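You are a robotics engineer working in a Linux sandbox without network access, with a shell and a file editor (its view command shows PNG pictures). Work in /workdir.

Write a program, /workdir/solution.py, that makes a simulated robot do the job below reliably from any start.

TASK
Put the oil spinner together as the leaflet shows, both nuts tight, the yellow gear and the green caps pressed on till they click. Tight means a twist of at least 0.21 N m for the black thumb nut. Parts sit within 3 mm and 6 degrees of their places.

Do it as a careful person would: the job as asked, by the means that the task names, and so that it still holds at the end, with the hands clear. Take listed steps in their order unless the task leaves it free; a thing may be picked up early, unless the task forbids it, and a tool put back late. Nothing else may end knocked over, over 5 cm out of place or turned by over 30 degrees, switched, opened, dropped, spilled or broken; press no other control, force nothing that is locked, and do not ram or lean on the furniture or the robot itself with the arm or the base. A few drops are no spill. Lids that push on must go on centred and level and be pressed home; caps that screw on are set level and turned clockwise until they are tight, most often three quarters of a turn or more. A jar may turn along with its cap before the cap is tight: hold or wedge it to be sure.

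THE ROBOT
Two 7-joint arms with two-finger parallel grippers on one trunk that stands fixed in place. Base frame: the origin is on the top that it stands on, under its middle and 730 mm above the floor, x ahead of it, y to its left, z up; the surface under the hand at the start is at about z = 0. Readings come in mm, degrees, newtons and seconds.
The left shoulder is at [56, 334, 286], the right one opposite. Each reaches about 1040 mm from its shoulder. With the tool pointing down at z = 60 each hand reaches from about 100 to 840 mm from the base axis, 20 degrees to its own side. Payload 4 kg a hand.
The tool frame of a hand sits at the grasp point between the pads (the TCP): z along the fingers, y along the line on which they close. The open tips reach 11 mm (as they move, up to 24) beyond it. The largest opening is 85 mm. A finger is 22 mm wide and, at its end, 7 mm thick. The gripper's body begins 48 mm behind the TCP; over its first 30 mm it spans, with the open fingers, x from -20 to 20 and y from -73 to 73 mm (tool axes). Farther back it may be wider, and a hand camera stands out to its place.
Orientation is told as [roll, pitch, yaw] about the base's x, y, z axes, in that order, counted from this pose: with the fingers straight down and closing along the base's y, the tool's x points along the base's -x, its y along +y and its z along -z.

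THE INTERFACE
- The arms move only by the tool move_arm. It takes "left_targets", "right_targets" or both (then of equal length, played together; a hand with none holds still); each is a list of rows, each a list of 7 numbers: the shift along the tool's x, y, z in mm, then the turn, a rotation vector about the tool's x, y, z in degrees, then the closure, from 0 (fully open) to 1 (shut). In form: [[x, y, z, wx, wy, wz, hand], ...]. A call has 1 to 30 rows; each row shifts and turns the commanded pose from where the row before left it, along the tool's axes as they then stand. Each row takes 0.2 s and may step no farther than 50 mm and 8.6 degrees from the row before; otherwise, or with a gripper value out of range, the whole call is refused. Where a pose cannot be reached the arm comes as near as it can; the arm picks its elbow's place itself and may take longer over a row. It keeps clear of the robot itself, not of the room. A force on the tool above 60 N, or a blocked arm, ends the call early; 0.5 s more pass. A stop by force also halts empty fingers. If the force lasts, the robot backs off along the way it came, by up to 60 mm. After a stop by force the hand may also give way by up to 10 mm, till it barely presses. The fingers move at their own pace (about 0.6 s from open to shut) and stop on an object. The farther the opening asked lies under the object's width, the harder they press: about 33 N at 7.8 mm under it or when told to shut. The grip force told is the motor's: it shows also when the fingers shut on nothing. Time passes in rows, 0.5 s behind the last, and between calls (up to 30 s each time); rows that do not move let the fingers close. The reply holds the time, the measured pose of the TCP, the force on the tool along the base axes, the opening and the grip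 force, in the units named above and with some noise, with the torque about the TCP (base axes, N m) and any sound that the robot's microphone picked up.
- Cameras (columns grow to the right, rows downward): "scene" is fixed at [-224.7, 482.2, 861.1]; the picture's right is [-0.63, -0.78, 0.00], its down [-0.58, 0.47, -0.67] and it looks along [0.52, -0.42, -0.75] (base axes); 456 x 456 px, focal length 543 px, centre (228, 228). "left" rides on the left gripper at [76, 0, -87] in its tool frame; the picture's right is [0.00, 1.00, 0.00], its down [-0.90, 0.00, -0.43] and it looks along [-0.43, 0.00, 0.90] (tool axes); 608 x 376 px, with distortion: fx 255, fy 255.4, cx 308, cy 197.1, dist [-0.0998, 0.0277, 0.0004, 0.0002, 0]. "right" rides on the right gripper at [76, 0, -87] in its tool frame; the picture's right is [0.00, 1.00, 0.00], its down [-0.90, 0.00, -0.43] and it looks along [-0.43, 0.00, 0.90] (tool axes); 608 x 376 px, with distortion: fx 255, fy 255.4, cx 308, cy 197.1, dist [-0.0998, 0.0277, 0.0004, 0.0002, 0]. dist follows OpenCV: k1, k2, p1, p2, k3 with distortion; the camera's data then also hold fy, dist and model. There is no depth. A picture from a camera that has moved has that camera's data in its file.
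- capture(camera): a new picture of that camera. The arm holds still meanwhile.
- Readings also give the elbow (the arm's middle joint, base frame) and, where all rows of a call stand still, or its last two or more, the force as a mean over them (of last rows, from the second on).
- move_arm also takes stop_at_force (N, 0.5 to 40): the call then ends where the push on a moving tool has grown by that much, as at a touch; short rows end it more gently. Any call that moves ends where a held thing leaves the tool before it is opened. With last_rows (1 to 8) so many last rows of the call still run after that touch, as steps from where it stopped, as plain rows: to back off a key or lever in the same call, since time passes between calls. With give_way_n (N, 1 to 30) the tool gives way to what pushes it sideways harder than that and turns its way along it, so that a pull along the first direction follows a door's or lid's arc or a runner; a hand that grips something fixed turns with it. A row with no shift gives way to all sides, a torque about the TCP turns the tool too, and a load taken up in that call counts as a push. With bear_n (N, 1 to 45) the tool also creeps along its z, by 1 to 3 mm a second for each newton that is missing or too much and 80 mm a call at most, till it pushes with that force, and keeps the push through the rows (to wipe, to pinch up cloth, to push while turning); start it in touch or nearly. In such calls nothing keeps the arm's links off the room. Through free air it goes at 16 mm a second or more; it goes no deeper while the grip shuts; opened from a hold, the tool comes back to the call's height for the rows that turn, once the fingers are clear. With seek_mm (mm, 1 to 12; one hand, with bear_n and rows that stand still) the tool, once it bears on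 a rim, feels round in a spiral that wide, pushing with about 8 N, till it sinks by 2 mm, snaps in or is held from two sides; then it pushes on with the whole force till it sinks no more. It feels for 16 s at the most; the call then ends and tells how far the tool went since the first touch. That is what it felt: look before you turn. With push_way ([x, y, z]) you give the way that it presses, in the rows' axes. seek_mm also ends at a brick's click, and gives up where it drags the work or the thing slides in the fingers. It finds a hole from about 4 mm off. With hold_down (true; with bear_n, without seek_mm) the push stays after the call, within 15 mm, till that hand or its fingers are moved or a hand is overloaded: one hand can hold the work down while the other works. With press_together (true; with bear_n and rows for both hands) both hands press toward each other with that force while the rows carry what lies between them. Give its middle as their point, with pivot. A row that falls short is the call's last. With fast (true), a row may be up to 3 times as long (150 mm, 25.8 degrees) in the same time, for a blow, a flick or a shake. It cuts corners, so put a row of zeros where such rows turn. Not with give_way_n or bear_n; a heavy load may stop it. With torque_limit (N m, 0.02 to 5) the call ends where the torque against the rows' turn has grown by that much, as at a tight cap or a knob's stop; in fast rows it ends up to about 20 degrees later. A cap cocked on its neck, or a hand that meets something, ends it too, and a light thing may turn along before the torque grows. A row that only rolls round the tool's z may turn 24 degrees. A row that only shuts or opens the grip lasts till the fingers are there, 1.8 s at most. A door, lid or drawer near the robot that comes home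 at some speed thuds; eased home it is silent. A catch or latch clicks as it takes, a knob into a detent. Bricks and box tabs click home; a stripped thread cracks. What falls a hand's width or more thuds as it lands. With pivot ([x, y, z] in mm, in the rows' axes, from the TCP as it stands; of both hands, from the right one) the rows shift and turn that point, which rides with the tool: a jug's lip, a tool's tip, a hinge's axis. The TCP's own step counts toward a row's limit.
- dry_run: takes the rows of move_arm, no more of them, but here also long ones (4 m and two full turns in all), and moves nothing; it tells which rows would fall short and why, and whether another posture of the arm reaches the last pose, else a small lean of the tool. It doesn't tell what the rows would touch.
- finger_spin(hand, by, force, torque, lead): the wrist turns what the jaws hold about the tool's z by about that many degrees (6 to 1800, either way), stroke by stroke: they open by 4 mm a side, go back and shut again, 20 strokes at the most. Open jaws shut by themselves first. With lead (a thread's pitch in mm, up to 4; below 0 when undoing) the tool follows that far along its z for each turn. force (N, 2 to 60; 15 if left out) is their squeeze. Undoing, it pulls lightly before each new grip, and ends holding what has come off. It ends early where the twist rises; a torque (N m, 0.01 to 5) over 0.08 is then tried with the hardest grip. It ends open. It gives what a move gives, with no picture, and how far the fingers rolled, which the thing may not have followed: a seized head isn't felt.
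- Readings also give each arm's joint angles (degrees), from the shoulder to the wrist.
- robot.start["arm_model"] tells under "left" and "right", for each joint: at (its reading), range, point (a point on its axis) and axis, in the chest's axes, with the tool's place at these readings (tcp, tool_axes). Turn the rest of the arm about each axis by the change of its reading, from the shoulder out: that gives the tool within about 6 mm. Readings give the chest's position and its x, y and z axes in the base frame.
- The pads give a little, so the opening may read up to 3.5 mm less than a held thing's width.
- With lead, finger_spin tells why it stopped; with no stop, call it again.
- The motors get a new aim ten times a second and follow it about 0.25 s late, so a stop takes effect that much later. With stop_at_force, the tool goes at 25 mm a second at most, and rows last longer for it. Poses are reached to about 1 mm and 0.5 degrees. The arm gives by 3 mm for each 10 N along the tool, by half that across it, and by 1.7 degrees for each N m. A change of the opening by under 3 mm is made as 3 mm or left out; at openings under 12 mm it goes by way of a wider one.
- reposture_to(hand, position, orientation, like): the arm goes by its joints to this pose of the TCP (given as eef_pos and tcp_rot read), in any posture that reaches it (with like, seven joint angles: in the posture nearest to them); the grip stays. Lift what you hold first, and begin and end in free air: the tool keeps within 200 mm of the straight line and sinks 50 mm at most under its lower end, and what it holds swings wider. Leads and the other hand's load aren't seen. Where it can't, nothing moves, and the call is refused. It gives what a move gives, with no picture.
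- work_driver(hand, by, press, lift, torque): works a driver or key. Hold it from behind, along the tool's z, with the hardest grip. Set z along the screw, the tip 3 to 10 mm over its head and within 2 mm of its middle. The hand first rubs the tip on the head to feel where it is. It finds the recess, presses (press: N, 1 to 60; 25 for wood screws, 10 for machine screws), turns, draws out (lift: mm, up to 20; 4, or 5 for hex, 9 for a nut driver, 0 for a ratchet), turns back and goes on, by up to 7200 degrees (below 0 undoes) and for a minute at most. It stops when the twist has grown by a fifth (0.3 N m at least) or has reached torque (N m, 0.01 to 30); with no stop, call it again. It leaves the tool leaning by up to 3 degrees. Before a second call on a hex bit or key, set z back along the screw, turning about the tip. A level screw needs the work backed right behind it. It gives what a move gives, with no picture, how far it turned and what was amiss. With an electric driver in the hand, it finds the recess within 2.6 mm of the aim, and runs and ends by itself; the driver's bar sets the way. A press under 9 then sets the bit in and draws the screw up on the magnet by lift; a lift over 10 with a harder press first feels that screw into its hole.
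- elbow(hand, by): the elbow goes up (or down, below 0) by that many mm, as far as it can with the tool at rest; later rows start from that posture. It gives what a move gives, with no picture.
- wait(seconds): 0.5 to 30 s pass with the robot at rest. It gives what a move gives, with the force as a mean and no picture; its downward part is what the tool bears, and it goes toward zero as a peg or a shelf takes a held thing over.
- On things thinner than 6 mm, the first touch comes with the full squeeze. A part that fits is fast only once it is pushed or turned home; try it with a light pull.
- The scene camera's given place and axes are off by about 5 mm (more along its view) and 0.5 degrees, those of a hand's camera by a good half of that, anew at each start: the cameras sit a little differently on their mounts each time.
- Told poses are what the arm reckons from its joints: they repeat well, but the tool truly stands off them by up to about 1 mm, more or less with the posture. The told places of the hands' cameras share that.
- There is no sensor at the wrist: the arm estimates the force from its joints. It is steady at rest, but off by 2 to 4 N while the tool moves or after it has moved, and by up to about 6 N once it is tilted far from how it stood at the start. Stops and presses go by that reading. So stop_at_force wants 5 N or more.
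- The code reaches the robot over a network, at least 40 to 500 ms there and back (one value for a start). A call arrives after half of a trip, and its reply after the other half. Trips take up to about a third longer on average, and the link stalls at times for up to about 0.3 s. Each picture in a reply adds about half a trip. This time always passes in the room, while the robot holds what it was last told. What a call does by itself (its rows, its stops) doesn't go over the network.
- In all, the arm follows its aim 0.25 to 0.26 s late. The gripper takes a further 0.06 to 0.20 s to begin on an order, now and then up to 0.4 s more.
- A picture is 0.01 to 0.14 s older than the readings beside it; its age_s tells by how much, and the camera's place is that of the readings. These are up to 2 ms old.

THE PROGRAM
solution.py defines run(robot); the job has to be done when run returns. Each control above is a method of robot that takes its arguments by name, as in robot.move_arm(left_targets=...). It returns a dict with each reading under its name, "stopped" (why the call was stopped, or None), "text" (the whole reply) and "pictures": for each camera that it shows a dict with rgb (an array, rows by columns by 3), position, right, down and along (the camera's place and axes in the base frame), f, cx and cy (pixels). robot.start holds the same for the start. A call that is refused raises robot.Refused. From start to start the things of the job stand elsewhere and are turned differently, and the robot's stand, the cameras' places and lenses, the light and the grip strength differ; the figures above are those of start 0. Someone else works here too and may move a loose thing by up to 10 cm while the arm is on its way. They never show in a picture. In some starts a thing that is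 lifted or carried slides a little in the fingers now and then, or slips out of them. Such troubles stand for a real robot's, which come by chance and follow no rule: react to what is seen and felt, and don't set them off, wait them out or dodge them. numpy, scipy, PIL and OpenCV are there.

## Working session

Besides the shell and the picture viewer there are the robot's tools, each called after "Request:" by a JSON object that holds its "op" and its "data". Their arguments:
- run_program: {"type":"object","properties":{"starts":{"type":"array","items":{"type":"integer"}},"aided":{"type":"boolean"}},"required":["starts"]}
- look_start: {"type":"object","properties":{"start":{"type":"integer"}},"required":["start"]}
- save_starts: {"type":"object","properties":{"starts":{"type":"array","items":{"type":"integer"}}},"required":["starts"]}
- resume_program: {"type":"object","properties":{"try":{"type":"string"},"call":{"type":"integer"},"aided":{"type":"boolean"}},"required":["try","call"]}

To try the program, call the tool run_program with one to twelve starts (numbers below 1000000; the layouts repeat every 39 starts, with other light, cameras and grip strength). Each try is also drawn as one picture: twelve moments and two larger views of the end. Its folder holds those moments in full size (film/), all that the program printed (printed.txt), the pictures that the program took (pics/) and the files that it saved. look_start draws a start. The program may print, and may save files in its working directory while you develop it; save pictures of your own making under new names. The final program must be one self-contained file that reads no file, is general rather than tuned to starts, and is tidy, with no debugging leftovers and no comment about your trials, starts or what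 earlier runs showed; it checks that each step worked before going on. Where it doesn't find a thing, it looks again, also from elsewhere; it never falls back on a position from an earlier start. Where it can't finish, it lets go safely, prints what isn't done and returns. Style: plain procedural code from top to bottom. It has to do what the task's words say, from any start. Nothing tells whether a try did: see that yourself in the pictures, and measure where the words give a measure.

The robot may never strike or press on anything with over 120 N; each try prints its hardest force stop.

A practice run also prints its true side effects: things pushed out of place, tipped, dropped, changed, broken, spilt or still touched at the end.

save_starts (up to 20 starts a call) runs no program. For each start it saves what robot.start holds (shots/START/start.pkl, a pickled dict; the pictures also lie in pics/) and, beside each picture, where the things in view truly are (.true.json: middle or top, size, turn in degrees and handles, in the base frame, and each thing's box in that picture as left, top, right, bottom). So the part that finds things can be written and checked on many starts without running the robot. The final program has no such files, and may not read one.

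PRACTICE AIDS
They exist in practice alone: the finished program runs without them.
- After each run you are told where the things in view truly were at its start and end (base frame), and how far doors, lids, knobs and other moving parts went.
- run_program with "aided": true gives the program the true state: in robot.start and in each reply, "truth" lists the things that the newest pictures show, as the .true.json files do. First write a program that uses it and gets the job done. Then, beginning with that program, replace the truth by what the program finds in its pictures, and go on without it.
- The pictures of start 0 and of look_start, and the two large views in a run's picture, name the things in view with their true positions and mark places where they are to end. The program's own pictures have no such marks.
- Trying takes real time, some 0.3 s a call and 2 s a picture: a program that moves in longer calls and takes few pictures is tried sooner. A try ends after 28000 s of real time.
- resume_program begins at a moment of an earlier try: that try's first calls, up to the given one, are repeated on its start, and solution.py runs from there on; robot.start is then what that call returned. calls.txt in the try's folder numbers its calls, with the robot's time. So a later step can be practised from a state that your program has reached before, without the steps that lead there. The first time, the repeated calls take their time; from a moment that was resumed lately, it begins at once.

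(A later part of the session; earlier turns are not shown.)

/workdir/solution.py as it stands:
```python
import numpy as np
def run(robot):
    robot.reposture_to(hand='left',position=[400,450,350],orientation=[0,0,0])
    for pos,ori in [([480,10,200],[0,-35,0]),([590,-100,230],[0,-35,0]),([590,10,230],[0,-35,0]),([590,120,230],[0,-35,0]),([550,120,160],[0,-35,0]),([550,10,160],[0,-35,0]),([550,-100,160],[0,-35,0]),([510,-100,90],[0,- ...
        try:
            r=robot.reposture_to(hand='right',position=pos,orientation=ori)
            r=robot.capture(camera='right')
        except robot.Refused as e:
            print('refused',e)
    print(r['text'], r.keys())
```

View /workdir/v/a.png

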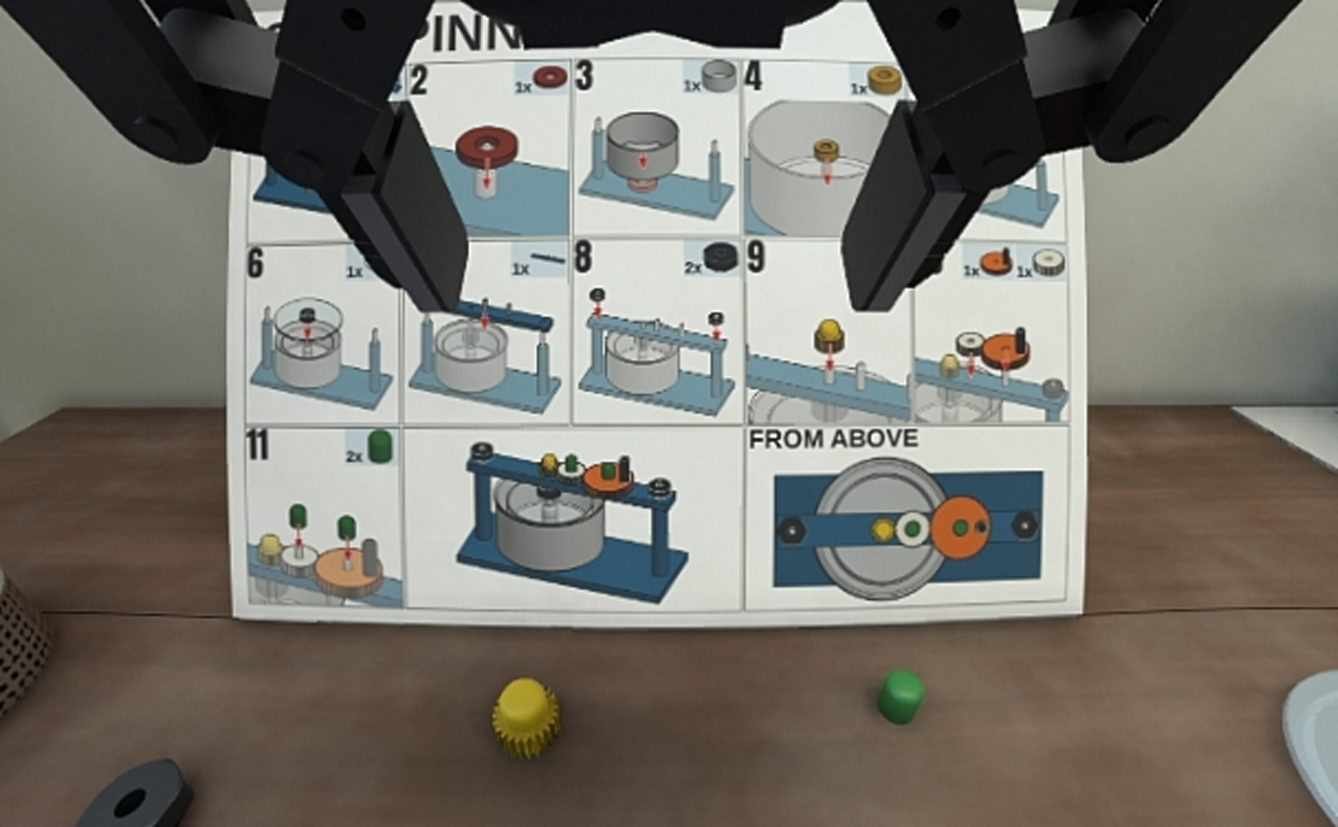

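```bash
cd /workdir && python3 -c "
import cv2, numpy as np,glob
f=sorted(glob.glob('runs/003_start0/pics/*right.png'))
ims=[cv2.imread(x)[::-1,::-1][110:,:] for x in f[2:]]
a=np.vstack([np.hstack([ims[2],ims[0]]),np.hstack([ims[3],ims[5]]),np.hstack([ims[1],ims[4]])])
cv2.imwrite('v/a.png', cv2.resize(a,None,fx=1.3,fy=1.3,interpolation=cv2.INTER_CUBIC))
"
```

```text
(no output)
```

View /workdir/v/a.png

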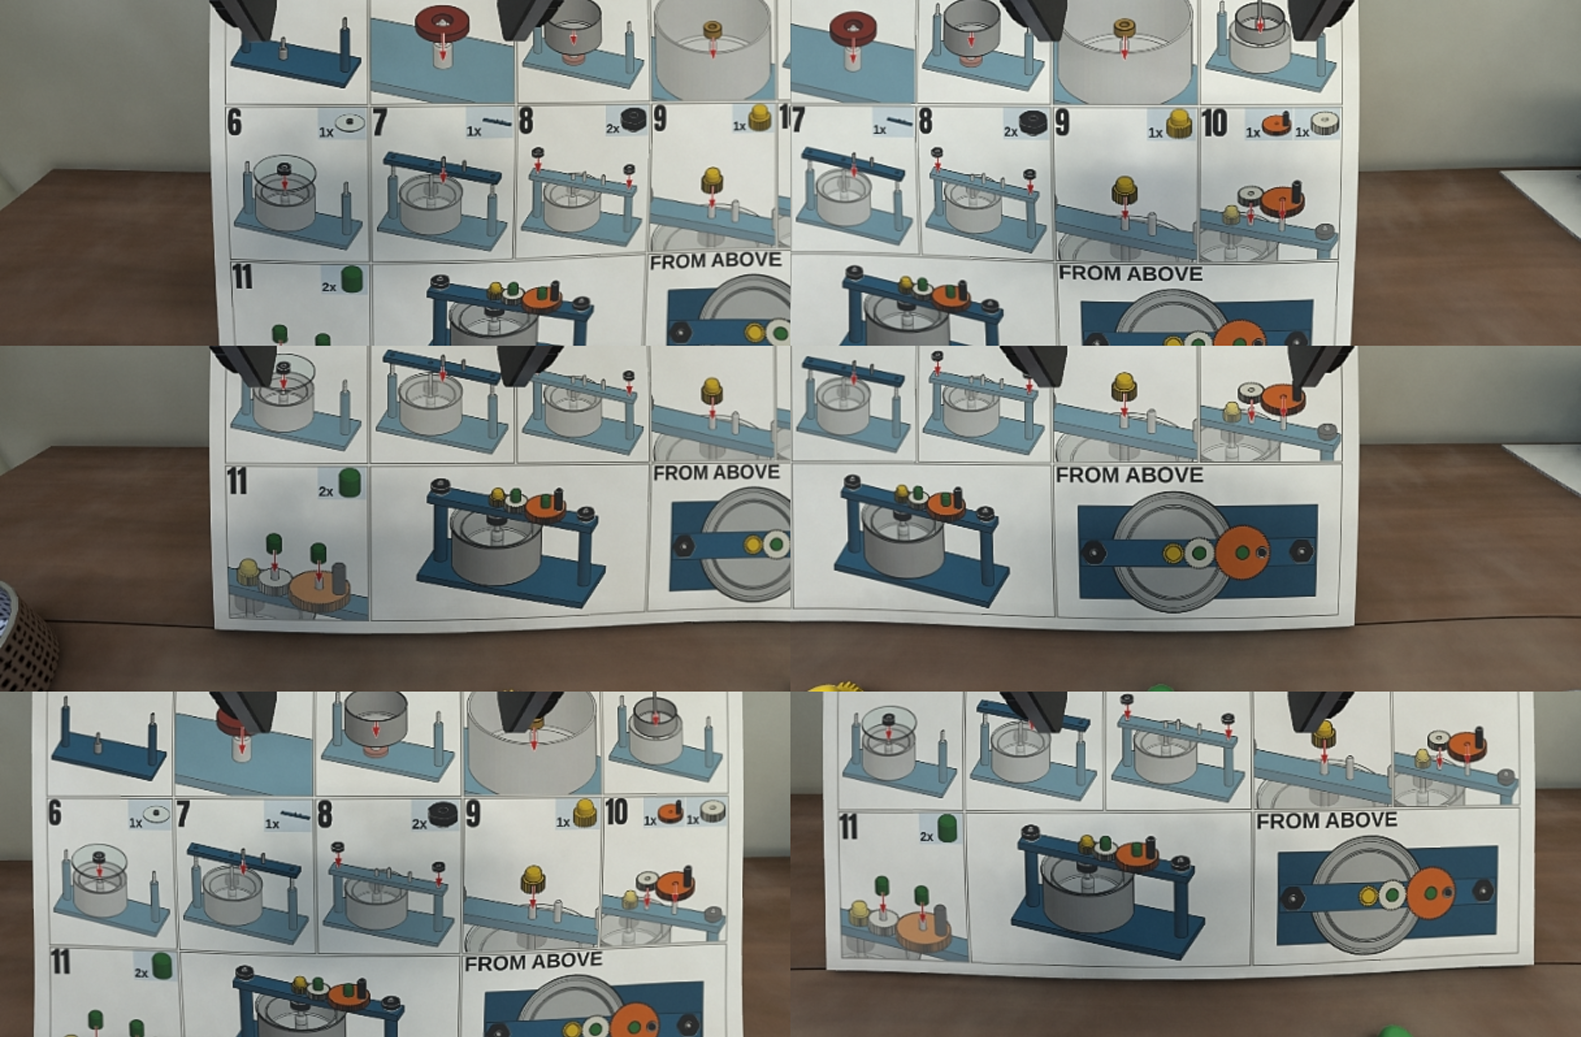

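```bash
cd /workdir && cat > x_lib.py <<'E'
import numpy as np, pickle
from scipy.spatial.transform import Rotation as Rot
R0=np.diag([-1.,1,-1])
def Rof(rpy): return Rot.from_euler('xyz',rpy,degrees=True).as_matrix()@R0
def rpy(R): return [float(a) for a in Rot.from_matrix(R@R0.T).as_euler('xyz',degrees=True)]
S={}
def init(robot):
    S['robot']=robot; S['r']=robot.start; S['grip']={'left':0.,'right':0.}; S['shots']=[]
def keep(r):
    if 'left_eef_pos' in r: S['r']=r
    return r
def pose(h): return np.array(S['r'][h+'_eef_pos']), Rof(S['r'][h+'_tcp_rot'])
def brief(h,tag=''):
    r=S['r']; print(tag,h,'t',r['t'],'p',r[h+'_eef_pos'],'rot',r[h+'_tcp_rot'],'F',r[h+'_force'],'T',r[h+'_torque'],'op',r[h+'_opening'],r[h+'_grasp_force'],'stop',r['stopped'])
def jump(h,p,ori,**k):
    try: keep(S['robot'].reposture_to(hand=h,position=[float(a) for a in p],orientation=[float(a) for a in ori],**k)); return True
    except S['robot'].Refused as e: print('refused',p,ori,e); return False
def line(h,p1,R1=None,step=40,grip=None,**k):
    p0,Ra=pose(h); R1=Ra if R1 is None else R1
    if grip is not None: S['grip'][h]=grip
    p1=np.array(p1,float); w=Rot.from_matrix(Ra.T@R1).as_rotvec(degrees=True)
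    n=int(max(1,np.ceil(np.linalg.norm(p1-p0)/step),np.ceil(np.linalg.norm(w)/8)))
    rows=[]; R=Ra; dR=Rot.from_rotvec(w/n,degrees=True).as_matrix()
    for i in range(n):
        rows.append([*map(float,R.T@(p1-p0)/n),*map(float,w/n),S['grip'][h]]); R=R@dR
    for i in range(0,n,30):
        r=keep(S['robot'].move_arm(**{h+'_targets':rows[i:i+30]},**k))
        if r['stopped']: break
    return r
def hand(h,g,n=4):
    S['grip'][h]=g
    return keep(S['robot'].move_arm(**{h+'_targets':[[0,0,0,0,0,0,g]]*n}))
def snap(h,tag=''):
    r=S['robot'].capture(camera=h); pic=r['pictures'][h]
    S['shots'].append(dict(tag=tag,hand=h,pic=pic,r={k:v for k,v in S['r'].items() if k not in('pictures','text','arm_model')},truth=r.get('truth')))
    return pic
def dump(): pickle.dump(S['shots'],open('shots.pkl','wb'))
E
cat > x1.py <<'E'
def run(robot):
    init(robot)
    print(robot.start['truth'][:3])
    def views(h,name,p,z,yaws=(0,90,-90),back=35):
        for yaw in yaws:
            R=Rof([0,0,yaw]); q=np.array([p[0],p[1],z])-R[:,0]*back
            r=line(h,q,R)
            if r['stopped'] or np.linalg.norm(pose(h)[0]-q)>2: print(r['text'])
            snap(h,name)
        line(h,[*pose(h)[0][:2],z],Rof([0,0,0]))
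    jump('left',[400,450,350],[0,0,0])
    h='right'
    def at(h,name,p,z,**k):
        line(h,[*pose(h)[0][:2],260]); line(h,[p[0],p[1],260],Rof([0,0,0])); views(h,name,p,z,**k)
    at(h,'lid',[431,-299],110,yaws=(0,60))
    at(h,'pad',[222,-201],60,yaws=(0,-60),back=10)
    at(h,'bush',[200,-94],35,yaws=(0,-45),back=10)
    at(h,'cap',[498,-91],45,yaws=(0,),back=0)
    at(h,'yellow',[492,63],50,yaws=(0,),back=0)
    at(h,'bridge',[409,18],80,yaws=(0,),back=-20)
    at(h,'base',[312,24],200,yaws=(0,60,-60))
    at(h,'spindle',[312,50],90,yaws=(0,),back=0)
    at(h,'post',[312,-96],175,yaws=(0,),back=0)
    at(h,'white',[140,57],40,yaws=(90,),back=0)
    line(h,[*pose(h)[0][:2],260]); jump(h,[400,-350,300],[0,0,0])
    h='left'
    at(h,'basket',[486,345],130,yaws=(0,60),back=60)
    at(h,'tub',[297,314],120,yaws=(0,60))
    at(h,'nut',[452,196],40,yaws=(0,),back=0)
    print(S['r']['text'])
    dump()
E
cat x_lib.py x1.py > solution.py
```

```text
(no output)
```

Request:
{"op": "run_program", "data": {"starts": [0], "aided": true}}

```text
start 0: the program ran to its end; ended at 118 s after 82 calls; force stops 0; side effects: none; picture: runs/004_start0/film.png
truly, at the start (base frame, mm): spinner base middle [312.0, 24.0, 77.0], turned -89.0 degrees; red rubber pad middle [222.0, -201.0, 5.0], turned 47.0 degrees; steel tub middle [297.0, 314.0, 37.0], turned 72.0 degrees; brass bush middle [200.0, -94.0, 5.0], turned -28.0 degrees; sieve basket middle [486.0, 345.0, 50.0], turned 106.0 degrees; clear lid middle [431.0, -299.0, 13.0], turned 8.0 degrees; blue gear bridge middle [409.0, 18.0, 19.0], turned -90.0 degrees; white gear middle [140.0, 57.0, 6.0], turned -161.0 degrees; orange crank wheel middle [200.0, -327.0, 23.0], turned 20.0 degrees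; small yellow gear middle [492.0, 63.0, 12.0], turned -114.0 degrees; black thumb nut middle [153.0, 178.0, 8.0], turned -109.0 degrees; black thumb nut middle [452.0, 196.0, 8.0], turned -67.0 degrees; green axle cap middle [218.0, 117.0, 9.0], turned -2.0 degrees; green axle cap middle [498.0, -91.0, 9.0], turned 94.0 degrees; leaflet middle [634.0, 10.0, 133.0], turned -90.0 degrees
truly, at the end (base frame, mm): spinner base middle [312.0, 24.0, 77.0], turned -89.0 degrees; red rubber pad middle [222.0, -201.0, 5.0], turned 47.0 degrees; steel tub middle [297.0, 314.0, 37.0], turned 72.0 degrees; brass bush middle [200.0, -94.0, 5.0], turned -28.0 degrees; sieve basket middle [486.0, 345.0, 50.0], turned 106.0 degrees; clear lid middle [431.0, -299.0, 13.0], turned 8.0 degrees; blue gear bridge middle [409.0, 18.0, 19.0], turned -90.0 degrees; white gear middle [140.0, 57.0, 6.0], turned -161.0 degrees; orange crank wheel middle [200.0, -327.0, 23.0], turned 20.0 degrees; small yellow gear middle [492.0, 63.0, 12.0], turned -114.0 degrees; black thumb nut middle [153.0, 178.0, 8.0], turned -109.0 degrees; black thumb nut middle [452.0, 196.0, 8.0], turned -67.0 degrees; green axle cap middle [218.0, 117.0, 9.0], turned -2.0 degrees; green axle cap middle [498.0, -91.0, 9.0], turned 94.0 degrees; leaflet middle [634.0, 10.0, 133.0], turned -90.0 degrees; pink fried cracker middle [346.0, -480.0, 38.0], turned -90.0 degrees
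0, 10.0], 'yaw': 47.0, 'tilt': 0, 'foot_top_z': [0.0, 10.0]}, {'name': 'steel tub', 'centre': [297.0, 314.0, 37.0], 'size': [141.0, 141.0, 74.0], 'yaw': 72.0, 'tilt': 0, 'foot_top_z': [0.0, 74.0]}]
t: 19.7
left_eef_pos: [400.3, 449.9, 349.9]
left_tcp_rot: [0.0, -0.1, 0.1]
left_force: [0.4, -0.8, 0.5]
left_torque: [0.27, -0.03, -0.09]
left_opening: 85.1
left_grasp_force: 0.0
left_joint angles: [-74.1, 39.0, -101.1, 89.9, 38.6, 97.0, 155.4]
left_elbow: [119.0, 584.1, 617.1]
right_eef_pos: [233.2, -199.7, 61.0]
right_tcp_rot: [0.1, 0.3, 0.1]
right_force: [-0.1, -0.4, 1.3]
right_torque: [0.08, -0.13, 0.12]
right_opening: 85.1
right_grasp_force: 0.1
right_joint angles: [-13.9, 58.6, -85.9, 145.2, 73.6, 62.2, 54.1]
right_elbow: [403.0, -425.9, 510.1]
right joints allow a turn about the tool's z of: [0.0, 0.0]
chest position: [0.0, 0.1, 285.7]
chest axes: [[1.0, 0.0, 0.0], [0.0, 1.0, 0.0], [0.0, 0.0, 1.0]]
t: 20.6
left_eef_pos: [400.3, 449.9, 349.9]
left_tcp_rot: [0.0, 0.0, 0.1]
left_force: [0.5, -0.8, 0.6]
left_torque: [0.26, -0.03, -0.1]
left_opening: 85.1
left_grasp_force: 0.1
left_joint angles: [-74.1, 39.1, -101.1, 89.9, 38.6, 97.1, 155.4]
left_elbow: [119.0, 584.1, 617.1]
right_eef_pos: [233.1, -200.1, 61.0]
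right_tcp_rot: [0.0, 0.2, -3.5]
right_force: [-0.6, -1.1, 1.3]
right_torque: [0.2, -0.23, 0.07]
right_opening: 85.1
right_grasp_force: 0.0
right_joint angles: [-13.7, 58.7, -85.9, 145.2, 73.6, 62.4, 50.2]
right_elbow: [403.0, -425.0, 510.0]
right hand out of reach, approached as far as the arm can: row 1 (row 1: joint 4 at its end (1 is at the shoulder); short by 3.0 mm and 4.0 degrees)
right joints allow a turn about the tool's z of: [260.0, -130.0]
chest position: [0.0, 0.1, 285.7]
chest axes: [[1.0, 0.0, 0.0], [0.0, 1.0, 0.0], [0.0, 0.0, 1.0]]
t: 117.7
left_eef_pos: [451.6, 197.1, 40.4]
left_tcp_rot: [-0.1, 0.0, 0.0]
left_force: [-2.9, 0.2, 1.2]
left_torque: [0.04, -0.29, 0.03]
left_opening: 85.1
left_grasp_force: 0.1
left_joint angles: [-15.9, 52.0, -54.6, 111.0, 57.3, 49.6, 109.7]
left_elbow: [373.1, 428.0, 549.0]
right_eef_pos: [400.8, -350.3, 300.2]
right_tcp_rot: [0.1, 0.3, 0.0]
right_force: [-0.8, -0.9, 2.0]
right_torque: [0.15, -0.12, 0.08]
right_opening: 85.1
right_grasp_force: 0.1
right_joint angles: [-57.1, 49.6, -109.3, 100.2, 46.2, 97.7, 126.6]
right_elbow: [219.9, -603.0, 562.9]
left joints allow a turn about the tool's z of: [80.0, -360.0]
chest position: [0.0, 0.1, 285.7]
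chest axes: [[1.0, 0.0, 0.0], [0.0, 1.0, 0.0], [0.0, 0.0, 1.0]]
```

```bash
cd /workdir && ls runs/004_start0; cat > mont.py <<'E'
import pickle,sys,cv2,numpy as np
def mont(ims,cols,path='v/a.png',sc=1):
    h=max(i.shape[0] for i in ims); w=max(i.shape[1] for i in ims)
    ims=[np.pad(i,((0,h-i.shape[0]),(0,w-i.shape[1]),(0,0))) for i in ims]
    while len(ims)%cols: ims.append(np.zeros_like(ims[0]))
    a=np.vstack([np.hstack(ims[i:i+cols]) for i in range(0,len(ims),cols)])
    if sc!=1: a=cv2.resize(a,None,fx=sc,fy=sc,interpolation=cv2.INTER_CUBIC if sc>1 else cv2.INTER_AREA)
    cv2.imwrite(path,a)
def lab(im,s):
    im=np.ascontiguousarray(im); cv2.putText(im,str(s),(3,14),0,0.5,(0,255,255),1); return im
E
python3 -c "
from mont import *
S=pickle.load(open('runs/004_start0/shots.pkl','rb'))
print([(i,s['tag']) for i,s in enumerate(S)])
print(S[3]['pic']['rgb'].dtype, S[3]['pic']['position'], S[3]['pic']['along'])
mont([lab(S[i]['pic']['rgb'][20:290,130:490,::-1],str(i)+S[i]['tag']) for i in [0,2,4,6,7,8,12,13,14,15,17,19]],4)
"
```

```text
calls.txt
film
film.png
pics
printed.txt
shots.pkl
solution.py
[(0, 'lid'), (1, 'lid'), (2, 'pad'), (3, 'pad'), (4, 'bush'), (5, 'bush'), (6, 'cap'), (7, 'yellow'), (8, 'bridge'), (9, 'base'), (10, 'base'), (11, 'base'), (12, 'spindle'), (13, 'post'), (14, 'white'), (15, 'basket'), (16, 'basket'), (17, 'tub'), (18, 'tub'), (19, 'nut')]
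uint8 [ 157.3 -195.   145.6] [ 0.4251 -0.0254 -0.9048]
```

View /workdir/v/a.png

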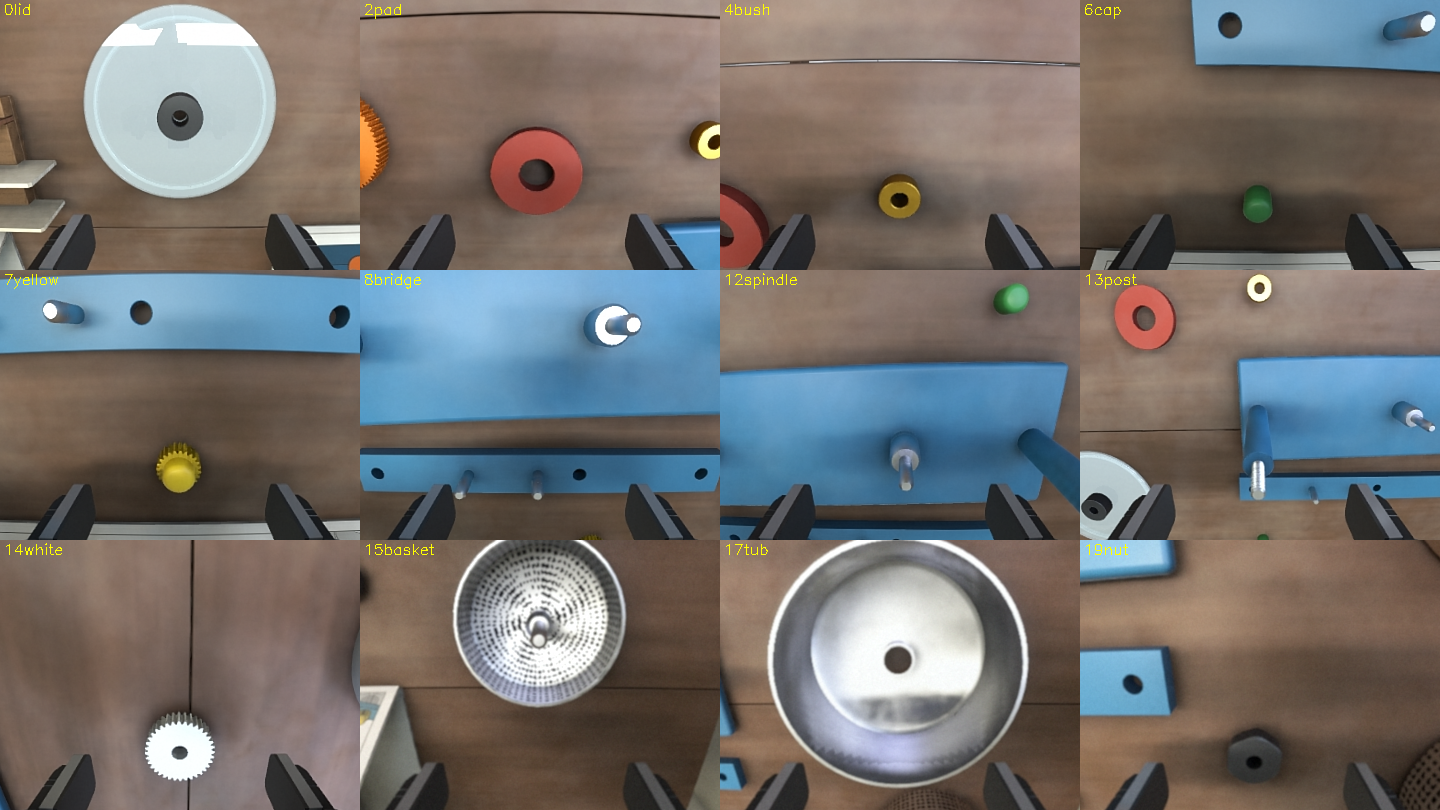

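```bash
cd /workdir && cat > x1.py <<'E'
def run(robot):
    init(robot)
    def side(h,name,p,yaw,pitch,dist):
        R=Rof([0,pitch,yaw])
        along=R@np.array([-0.43,0,0.90]); along/=np.linalg.norm(along)
        q=np.array(p,float)-along*dist-R@np.array([76,0,-87.])
        line(h,[*pose(h)[0][:2],280])
        if not jump(h,[q[0],q[1],280],rpy(R)): return
        r=line(h,q,R,stop_at_force=15) if 0 else line(h,q,R)
        brief(h,name); snap(h,name)
    jump('left',[300,600,350],[0,0,0])
    h='right'
    side(h,'spindle',[312,54,20],10,-35,150)
    side(h,'post',[312,-96,135],30,-50,150)
    side(h,'lid',[431,-299,5],30,-42,210)
    side(h,'yellow',[492,63,5],60,-30,170)
    side(h,'orange',[200,-327,10],-110,-30,190)
    line(h,[*pose(h)[0][:2],280]); jump(h,[400,-350,300],[0,0,0])
    h='left'
    side(h,'basket',[486,345,50],-100,-50,220)
    side(h,'tub',[297,314,30],-100,-45,240)
    side(h,'nut',[452,196,0],-60,-25,170)
    side(h,'orange',[200,-327,10],-90,-20,200)
    dump()
E
cat x_lib.py x1.py > solution.py
```

```text
(no output)
```

Request:
{"op": "run_program", "data": {"starts": [0]}}

```text
start 0: the program ran to its end; ended at 88 s after 37 calls; force stops 1, the hardest at 60 N; side effects: none; picture: runs/005_start0/film.png
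truly, at the start (base frame, mm): spinner base middle [312.0, 24.0, 77.0], turned -89.0 degrees; red rubber pad middle [222.0, -201.0, 5.0], turned 47.0 degrees; steel tub middle [297.0, 314.0, 37.0], turned 72.0 degrees; brass bush middle [200.0, -94.0, 5.0], turned -28.0 degrees; sieve basket middle [486.0, 345.0, 50.0], turned 106.0 degrees; clear lid middle [431.0, -299.0, 13.0], turned 8.0 degrees; blue gear bridge middle [409.0, 18.0, 19.0], turned -90.0 degrees; white gear middle [140.0, 57.0, 6.0], turned -161.0 degrees; orange crank wheel middle [200.0, -327.0, 23.0], turned 20.0 degrees; small yellow gear middle [492.0, 63.0, 12.0], turned -114.0 degrees; black thumb nut middle [153.0, 178.0, 8.0], turned -109.0 degrees; black thumb nut middle [452.0, 196.0, 8.0], turned -67.0 degrees; green axle cap middle [218.0, 117.0, 9.0], turned -2.0 degrees; green axle cap middle [498.0, -91.0, 9.0], turned 94.0 degrees; leaflet middle [634.0, 10.0, 133.0], turned -90.0 degrees
truly, at the end (base frame, mm): spinner base middle [312.0, 24.0, 77.0], turned -89.0 degrees; red rubber pad middle [222.0, -201.0, 5.0], turned 47.0 degrees; steel tub middle [297.0, 314.0, 37.0], turned 72.0 degrees; brass bush middle [200.0, -94.0, 5.0], turned -28.0 degrees; sieve basket middle [486.0, 345.0, 50.0], turned 106.0 degrees; clear lid middle [431.0, -299.0, 13.0], turned 8.0 degrees; blue gear bridge middle [409.0, 18.0, 19.0], turned -90.0 degrees; white gear middle [140.0, 57.0, 6.0], turned -161.0 degrees; orange crank wheel middle [200.0, -327.0, 23.0], turned 20.0 degrees; small yellow gear middle [492.0, 63.0, 12.0], turned -114.0 degrees; black thumb nut middle [153.0, 178.0, 8.0], turned -109.0 degrees; black thumb nut middle [452.0, 196.0, 8.0], turned -67.0 degrees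; green axle cap middle [218.0, 117.0, 9.0], turned -2.0 degrees; green axle cap middle [498.0, -91.0, 9.0], turned 94.0 degrees; black fried cracker middle [234.0, -480.0, 38.0], turned -90.0 degrees; yellow fried cracker middle [290.0, -480.0, 38.0], turned -90.0 degrees
spindle right t 20.1 p [293.4, 51.7, 66.3] rot [0.3, -35.0, 10.0] F [-1.6, 3.1, 2.5] T [-0.5, 0.03, -0.1] op 85.1 0.1 stop None
refused [np.float64(286.23667247390165), np.float64(-110.87446408241334), 280] [-3.1805546814635168e-15, -50.0, 30.000000000000004] it found no way there; nothing moved
lid right t 29.2 p [362.2, -338.6, 236.6] rot [-0.2, -42.1, 30.2] F [-3.6, 1.6, 3.3] T [-0.51, -0.12, -0.02] op 85.1 0.0 stop None
yellow right t 46.0 p [477.7, 36.5, 64.0] rot [0.0, -30.3, 59.8] F [-1.0, 0.4, 1.5] T [-0.28, -0.01, -0.05] op 85.1 0.1 stop None
orange right t 58.2 p [215.2, -283.1, 80.5] rot [0.0, -30.2, -109.8] F [-2.2, -0.3, 1.7] T [0.24, -0.58, 0.22] op 85.1 0.0 stop None
basket left t 70.3 p [396.8, 538.4, 275.6] rot [-13.4, -4.5, -39.2] F [-0.8, -0.6, -0.1] T [0.0, -0.04, -0.04] op 85.1 0.0 stop stopped in row 2 (left hand): the arm was blocked; the commanded pose is now the measured one
tub left t 73.5 p [391.1, 525.1, 270.3] rot [-12.5, -10.7, -48.7] F [-0.8, -1.5, 4.7] T [0.27, -0.15, -0.21] op 86.1 1.1 stop stopped in row 3 (left hand): the arm was blocked (forearm on something outside); the commanded pose is now the measured one
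nut left t 78.5 p [439.2, 218.0, 60.7] rot [-0.2, -25.0, -60.0] F [-0.7, -0.6, 0.4] T [0.07, 0.0, -0.02] op 85.1 0.2 stop None
orange left t 87.9 p [201.7, -284.9, 94.9] rot [-0.1, -20.0, -90.3] F [-1.6, -0.9, -0.1] T [0.12, -0.3, 0.0] op 85.1 0.1 stop None
```

```bash
cd /workdir && python3 -c "
from mont import *
S=pickle.load(open('runs/005_start0/shots.pkl','rb'))
print([(i,s['tag']) for i,s in enumerate(S)])
for s in S[4:6]: print(s['r']['left_joint angles'], s['r']['left_elbow'])
mont([lab(S[i]['pic']['rgb'][::-1,::-1,::-1][90:290,200:420],str(i)+S[i]['tag']) for i in [0,1,2,3,6,7]],3,sc=2)
"; cat runs/005_start0/calls.txt | sed -n 20,32p; ls runs/005_start0/film
```

```text
[(0, 'spindle'), (1, 'lid'), (2, 'yellow'), (3, 'orange'), (4, 'basket'), (5, 'tub'), (6, 'nut'), (7, 'orange')]
[-41.8, 22.7, -6.1, 85.8, -5.4, 83.6, -103.2] [177.0, 442.1, 674.0]
[-46.4, 21.6, -10.0, 89.5, -7.8, 81.2, -91.4] [162.2, 444.8, 678.1]
20 66.0 s reposture_to
21 67.1 s move_arm
22 69.3 s reposture_to
23 70.3 s move_arm
24 70.4 s capture
25 71.2 s move_arm
26 72.5 s reposture_to
27 73.5 s move_arm
28 73.6 s capture
29 74.4 s move_arm
30 76.8 s reposture_to
31 78.5 s move_arm
32 78.6 s capture
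00_0s.png
01_14s.png
02_20s.png
03_28s.png
04_44s.png
05_56s.png
06_56s.png
07_66s.png
08_71s.png
09_77s.png
10_86s.png
11_88s.png
```

View /workdir/v/a.png

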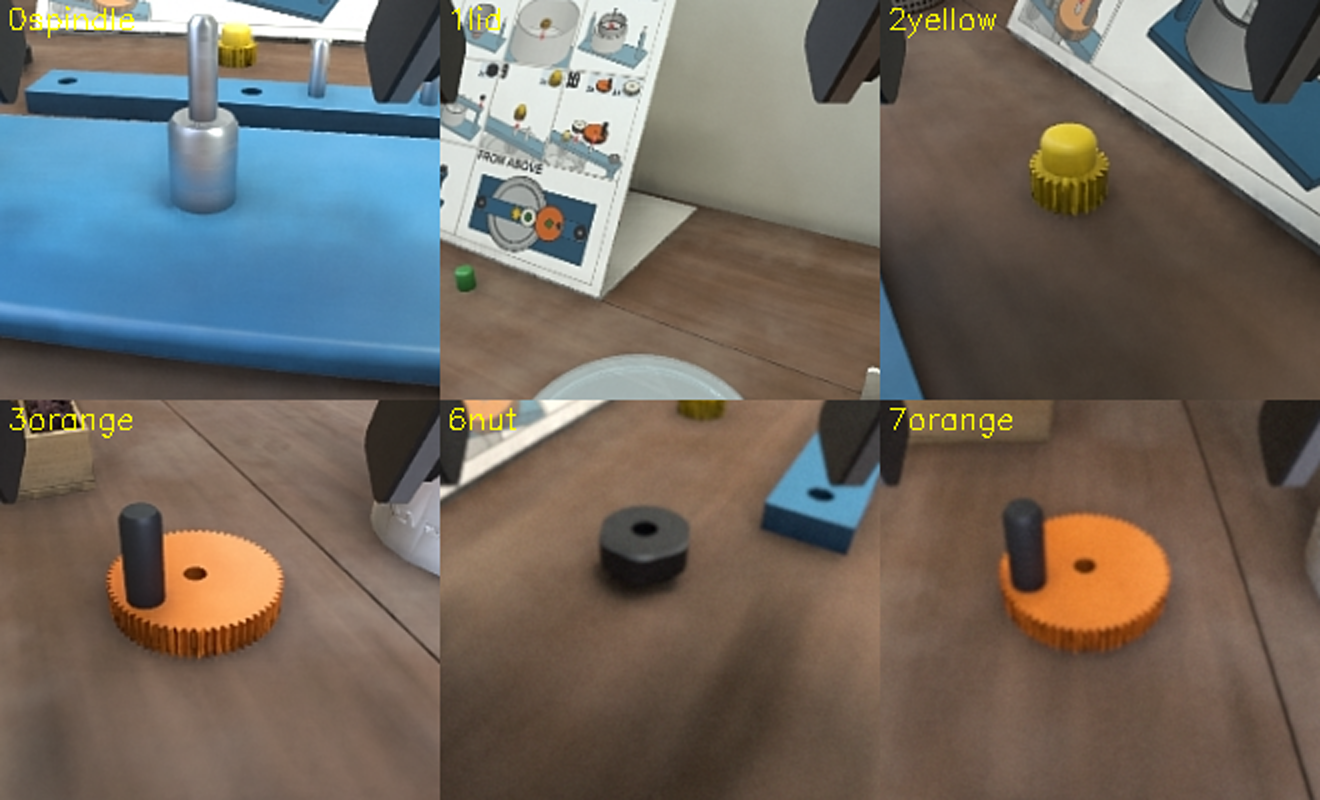

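View /workdir/runs/005_start0/film.png

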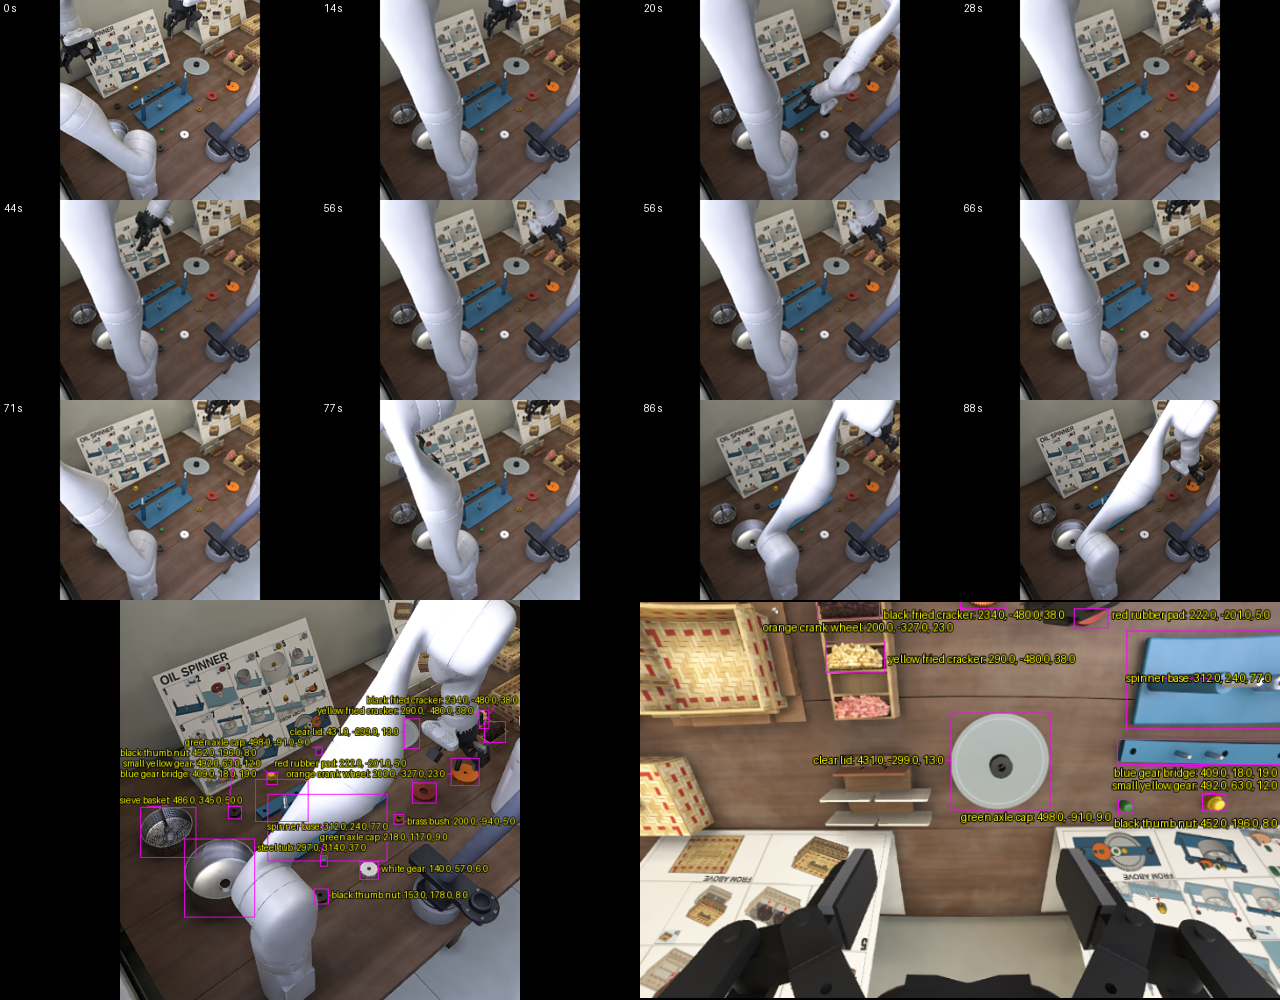

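```bash
cd /workdir && python3 -c "
from mont import *
mont([lab(cv2.imread(f'shots/{i}/pics/000_{c}.png')[:260],f'{i}{c}') for i,c in [(1,'left'),(3,'right'),(4,'left'),(6,'right'),(9,'left'),(12,'left'),(13,'right'),(17,'left'),(19,'left'),(21,'right'),(23,'left'),(25,'right'),(28,'left'),(32,'left'),(35,'right')]],3,sc=0.85)
"; pip list 2>/dev/null | head -30; which gcc g++ cc; free -g
```

```text
               total        used        free      shared  buff/cache   available
Mem:               3           0           3           0           0           3
Swap:              0           0           0which: no gcc in (/usr/local/sbin:/usr/local/bin:/usr/sbin:/usr/bin:/sbin:/bin)
which: no g++ in (/usr/local/sbin:/usr/local/bin:/usr/sbin:/usr/bin:/sbin:/bin)
which: no cc in (/usr/local/sbin:/usr/local/bin:/usr/sbin:/usr/bin:/sbin:/bin)
```

View /workdir/v/a.png

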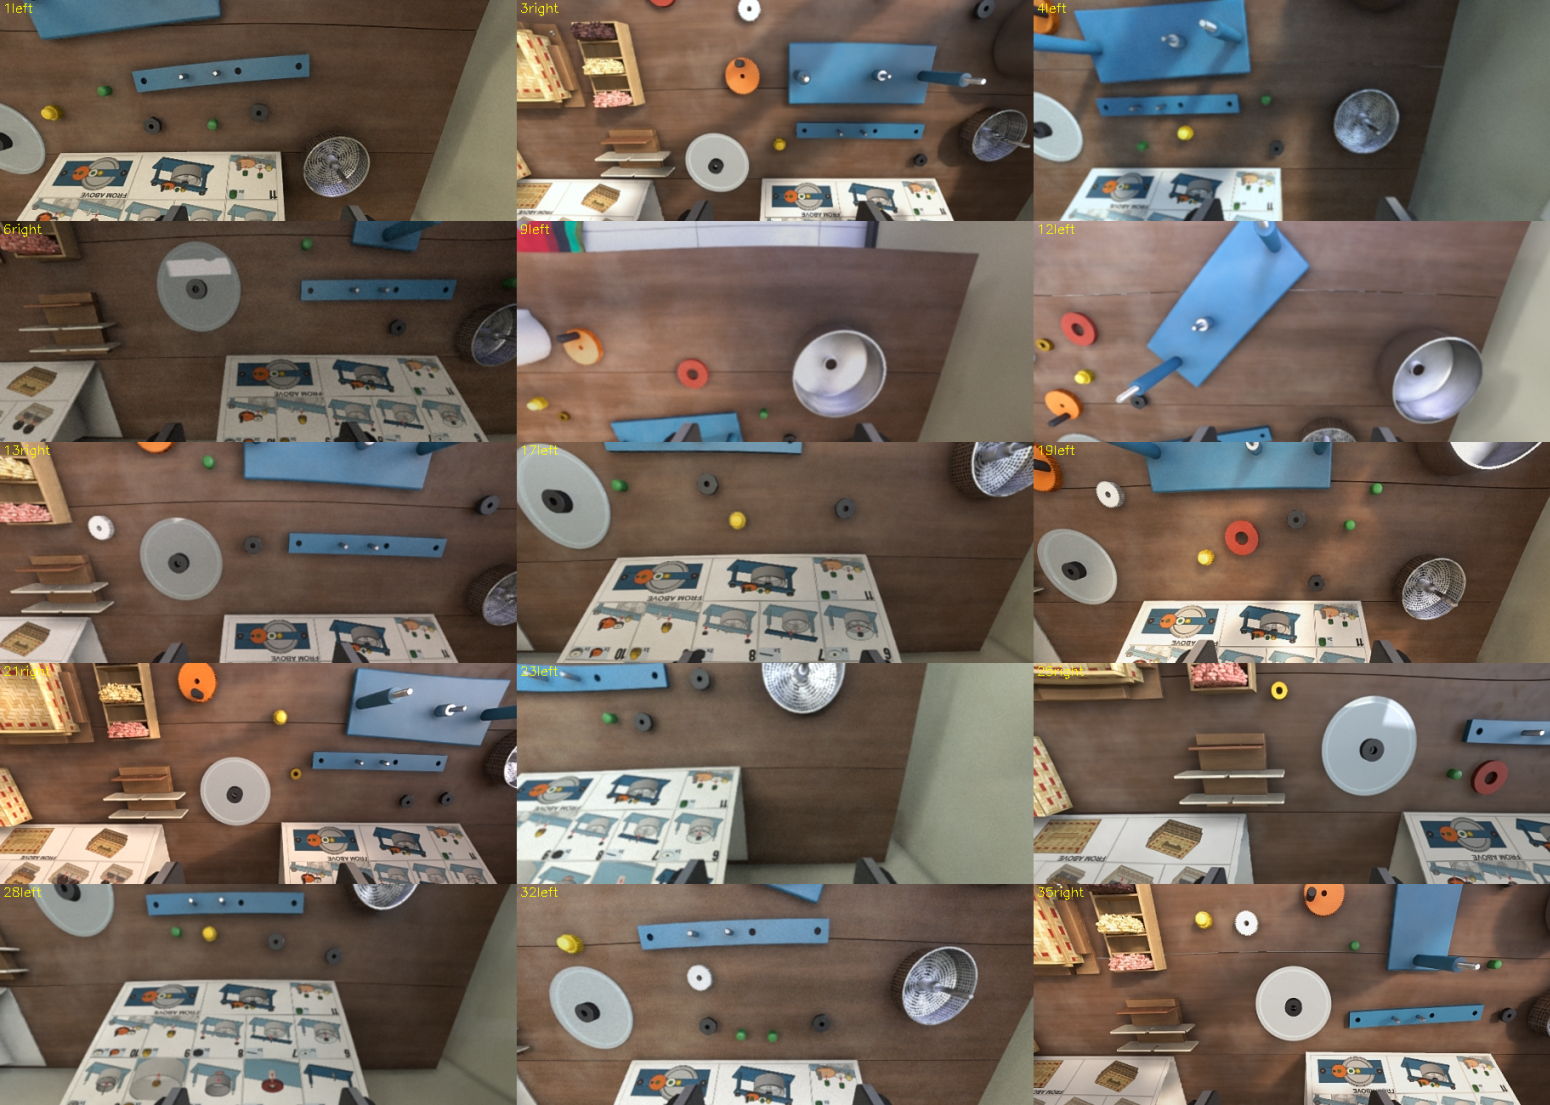

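```bash
cd /workdir && cat > truth.py <<'E'
import json, numpy as np
ab={'spinner base':'base','red rubber pad':'pad','steel tub':'tub','brass bush':'bush','sieve basket':'basket','clear lid':'lid','blue gear bridge':'bridge','white gear':'white','orange crank wheel':'crank','small yellow gear':'yellow','black thumb nut':'nut','green axle cap':'cap','leaflet':'leaf'}
def things(i):
    seen={}
    for c in ['scene','right','left']:
        for t in json.load(open(f'/workdir/shots/{i%39}/pics/000_{c}.true.json'))['things']:
            seen[(t['name'],tuple(t['centre']))]=t
    return [(ab.get(n,n),np.array(c),t['yaw']) for (n,c),t in seen.items()]
E
cat > tab3.py <<'E'
from truth import *
SH={'L':np.array([60,330]),'R':np.array([60,-330])}
for i in range(39):
    T=things(i); b=[t for t in T if t[0]=='base'][0]
    u=np.array([np.cos(np.radians(b[2])),np.sin(np.radians(b[2]))])
    def rng(h):
        d=[np.linalg.norm(b[1][:2]+s*u-SH[h]) for s in(-120,-30,40,120)]; return '/'.join(f'{x:.0f}' for x in d)
    s=f'{i}: L {rng("L")} R {rng("R")} |'
    for n,c,y in T:
        if n in ab.values() and n not in('base','leaf'):
            dl,dr=[np.linalg.norm(c[:2]-SH[h]) for h in 'LR']
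            if not(250<dl<700 or 250<dr<700) or c[0]<75: s+=f' {n}({c[0]:.0f},{c[1]:.0f}) {dl:.0f}/{dr:.0f}'
    print(s)
def ray(i,u,v):
    j=json.load(open(f'shots/{i}/pics/000_scene.json')); d=np.array(j['along'])+(u-228)/j['f']*np.array(j['right'])+(v-228)/j['f']*np.array(j['down']); return np.array(j['position']),d/np.linalg.norm(d)
def tri(obs):
    A=0;b=0
    for o in obs:
        p,d=ray(*o); M=np.eye(3)-np.outer(d,d); A=A+M; b=b+M@p
    return np.linalg.solve(A,b)
print('bottom',tri([(0,375,312),(1,111,415),(3,148,314),(19,141,256)]),'joint',tri([(19,83,114),(9,126,122)]))
E
python3 tab3.py; python3 -c "
from mont import *
mont([cv2.imread(f'shots/{i}/pics/000_scene.png') for i in [17,25,28]],3)"
```

```text
0: L 312/373/428/496 R 536/459/403/345 |
1: L 219/251/293/352 R 673/591/529/461 | tub(203,516) 235/858
2: L 279/336/388/454 R 569/489/430/368 | tub(205,358) 148/703
3: L 247/270/305/358 R 691/608/546/477 | nut(193,401) 151/743
4: L 250/293/339/401 R 630/550/489/423 | tub(186,478) 194/818
5: L 246/235/250/287 R 791/709/646/577 | pad(21,182) 153/513 nut(152,371) 101/707 cap(178,460) 176/799
6: L 455/401/369/347 R 406/357/331/317 | white(160,-437) 773/146 crank(235,-350) 702/176
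7: L 279/216/184/176 R 585/537/507/484 | tub(197,382) 147/725
8: L 370/318/292/280 R 357/447/517/597 | pad(68,-136) 466/194 tub(279,419) 236/780
9: L 431/361/314/273 R 1057/971/905/831 | crank(81,442) 114/772
10: L 233/271/316/377 R 630/546/481/410 | tub(262,404) 215/761
11: L 271/239/236/256 R 813/726/658/582 | tub(136,511) 196/844
12: L 309/336/372/423 R 928/982/1027/1082 | pad(187,411) 151/752 yellow(274,386) 221/747 nut(563,879) 745/1309
13: L 187/250/308/379 R 568/481/414/339 | tub(142,477) 168/811 bush(65,178) 152/508 nut(283,353) 224/718
14: L 213/255/302/365 R 617/530/464/390 | tub(205,401) 161/745
15: L 263/314/364/429 R 589/508/447/381 | tub(257,409) 212/765
16: L 268/324/377/443 R 587/509/452/391 | tub(240,399) 193/751
17: L 394/457/512/578 R 368/280/212/138 | white(136,-441) 775/135 crank(274,-448) 807/244
18: L 308/372/429/498 R 517/439/382/323 | pad(64,-168) 498/162
19: L 308/372/429/498 R 517/439/382/323 |
20: L 298/363/419/488 R 537/461/405/348 |
21: L 207/205/229/276 R 731/644/578/502 | pad(67,168) 162/498 tub(141,518) 205/852
22: L 246/260/289/339 R 703/619/554/482 | tub(139,478) 168/812
23: L 185/205/244/302 R 686/600/534/460 | tub(70,543) 213/873
24: L 240/250/278/326 R 701/615/548/473 |
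25: L 416/337/281/226 R 266/356/426/506 | tub(215,358) 158/705
26: L 243/267/304/358 R 693/611/550/482 | tub(188,496) 210/836
27: L 259/307/356/419 R 607/526/465/400 | tub(198,435) 173/777
28: L 346/426/490/566 R 383/300/239/177 | pad(-29,-260) 597/113 tub(70,178) 152/508 lid(279,-358) 722/221 white(-8,-148) 483/194 crank(19,-437) 768/115
29: L 178/242/301/373 R 555/465/396/318 | tub(249,484) 244/836
30: L 300/354/405/469 R 557/476/416/352 | tub(226,385) 175/734
31: L 228/267/313/374 R 651/570/509/443 | pad(68,-142) 472/188 tub(231,428) 197/777
32: L 328/305/304/322 R 988/961/946/934 | pad(237,476) 229/825
33: L 323/386/441/509 R 507/428/370/309 | tub(239,380) 186/732 white(61,-208) 538/122 yellow(46,-80) 410/250
34: L 520/445/392/338 R 307/375/433/504 | tub(244,347) 185/702
35: L 322/343/374/422 R 345/371/404/452 | pad(58,-184) 514/146 yellow(285,-355) 721/226
36: L 270/316/363/425 R 604/522/461/395 | tub(211,488) 219/832
37: L 404/477/537/609 R 431/362/316/277 | pad(212,-443) 788/189
38: L 287/365/429/504 R 482/407/353/300 | white(222,-390) 738/173
bottom [-11.50163455   1.61247591 126.2436448 ] joint [-54.083899   212.18429624 609.73414725]
```

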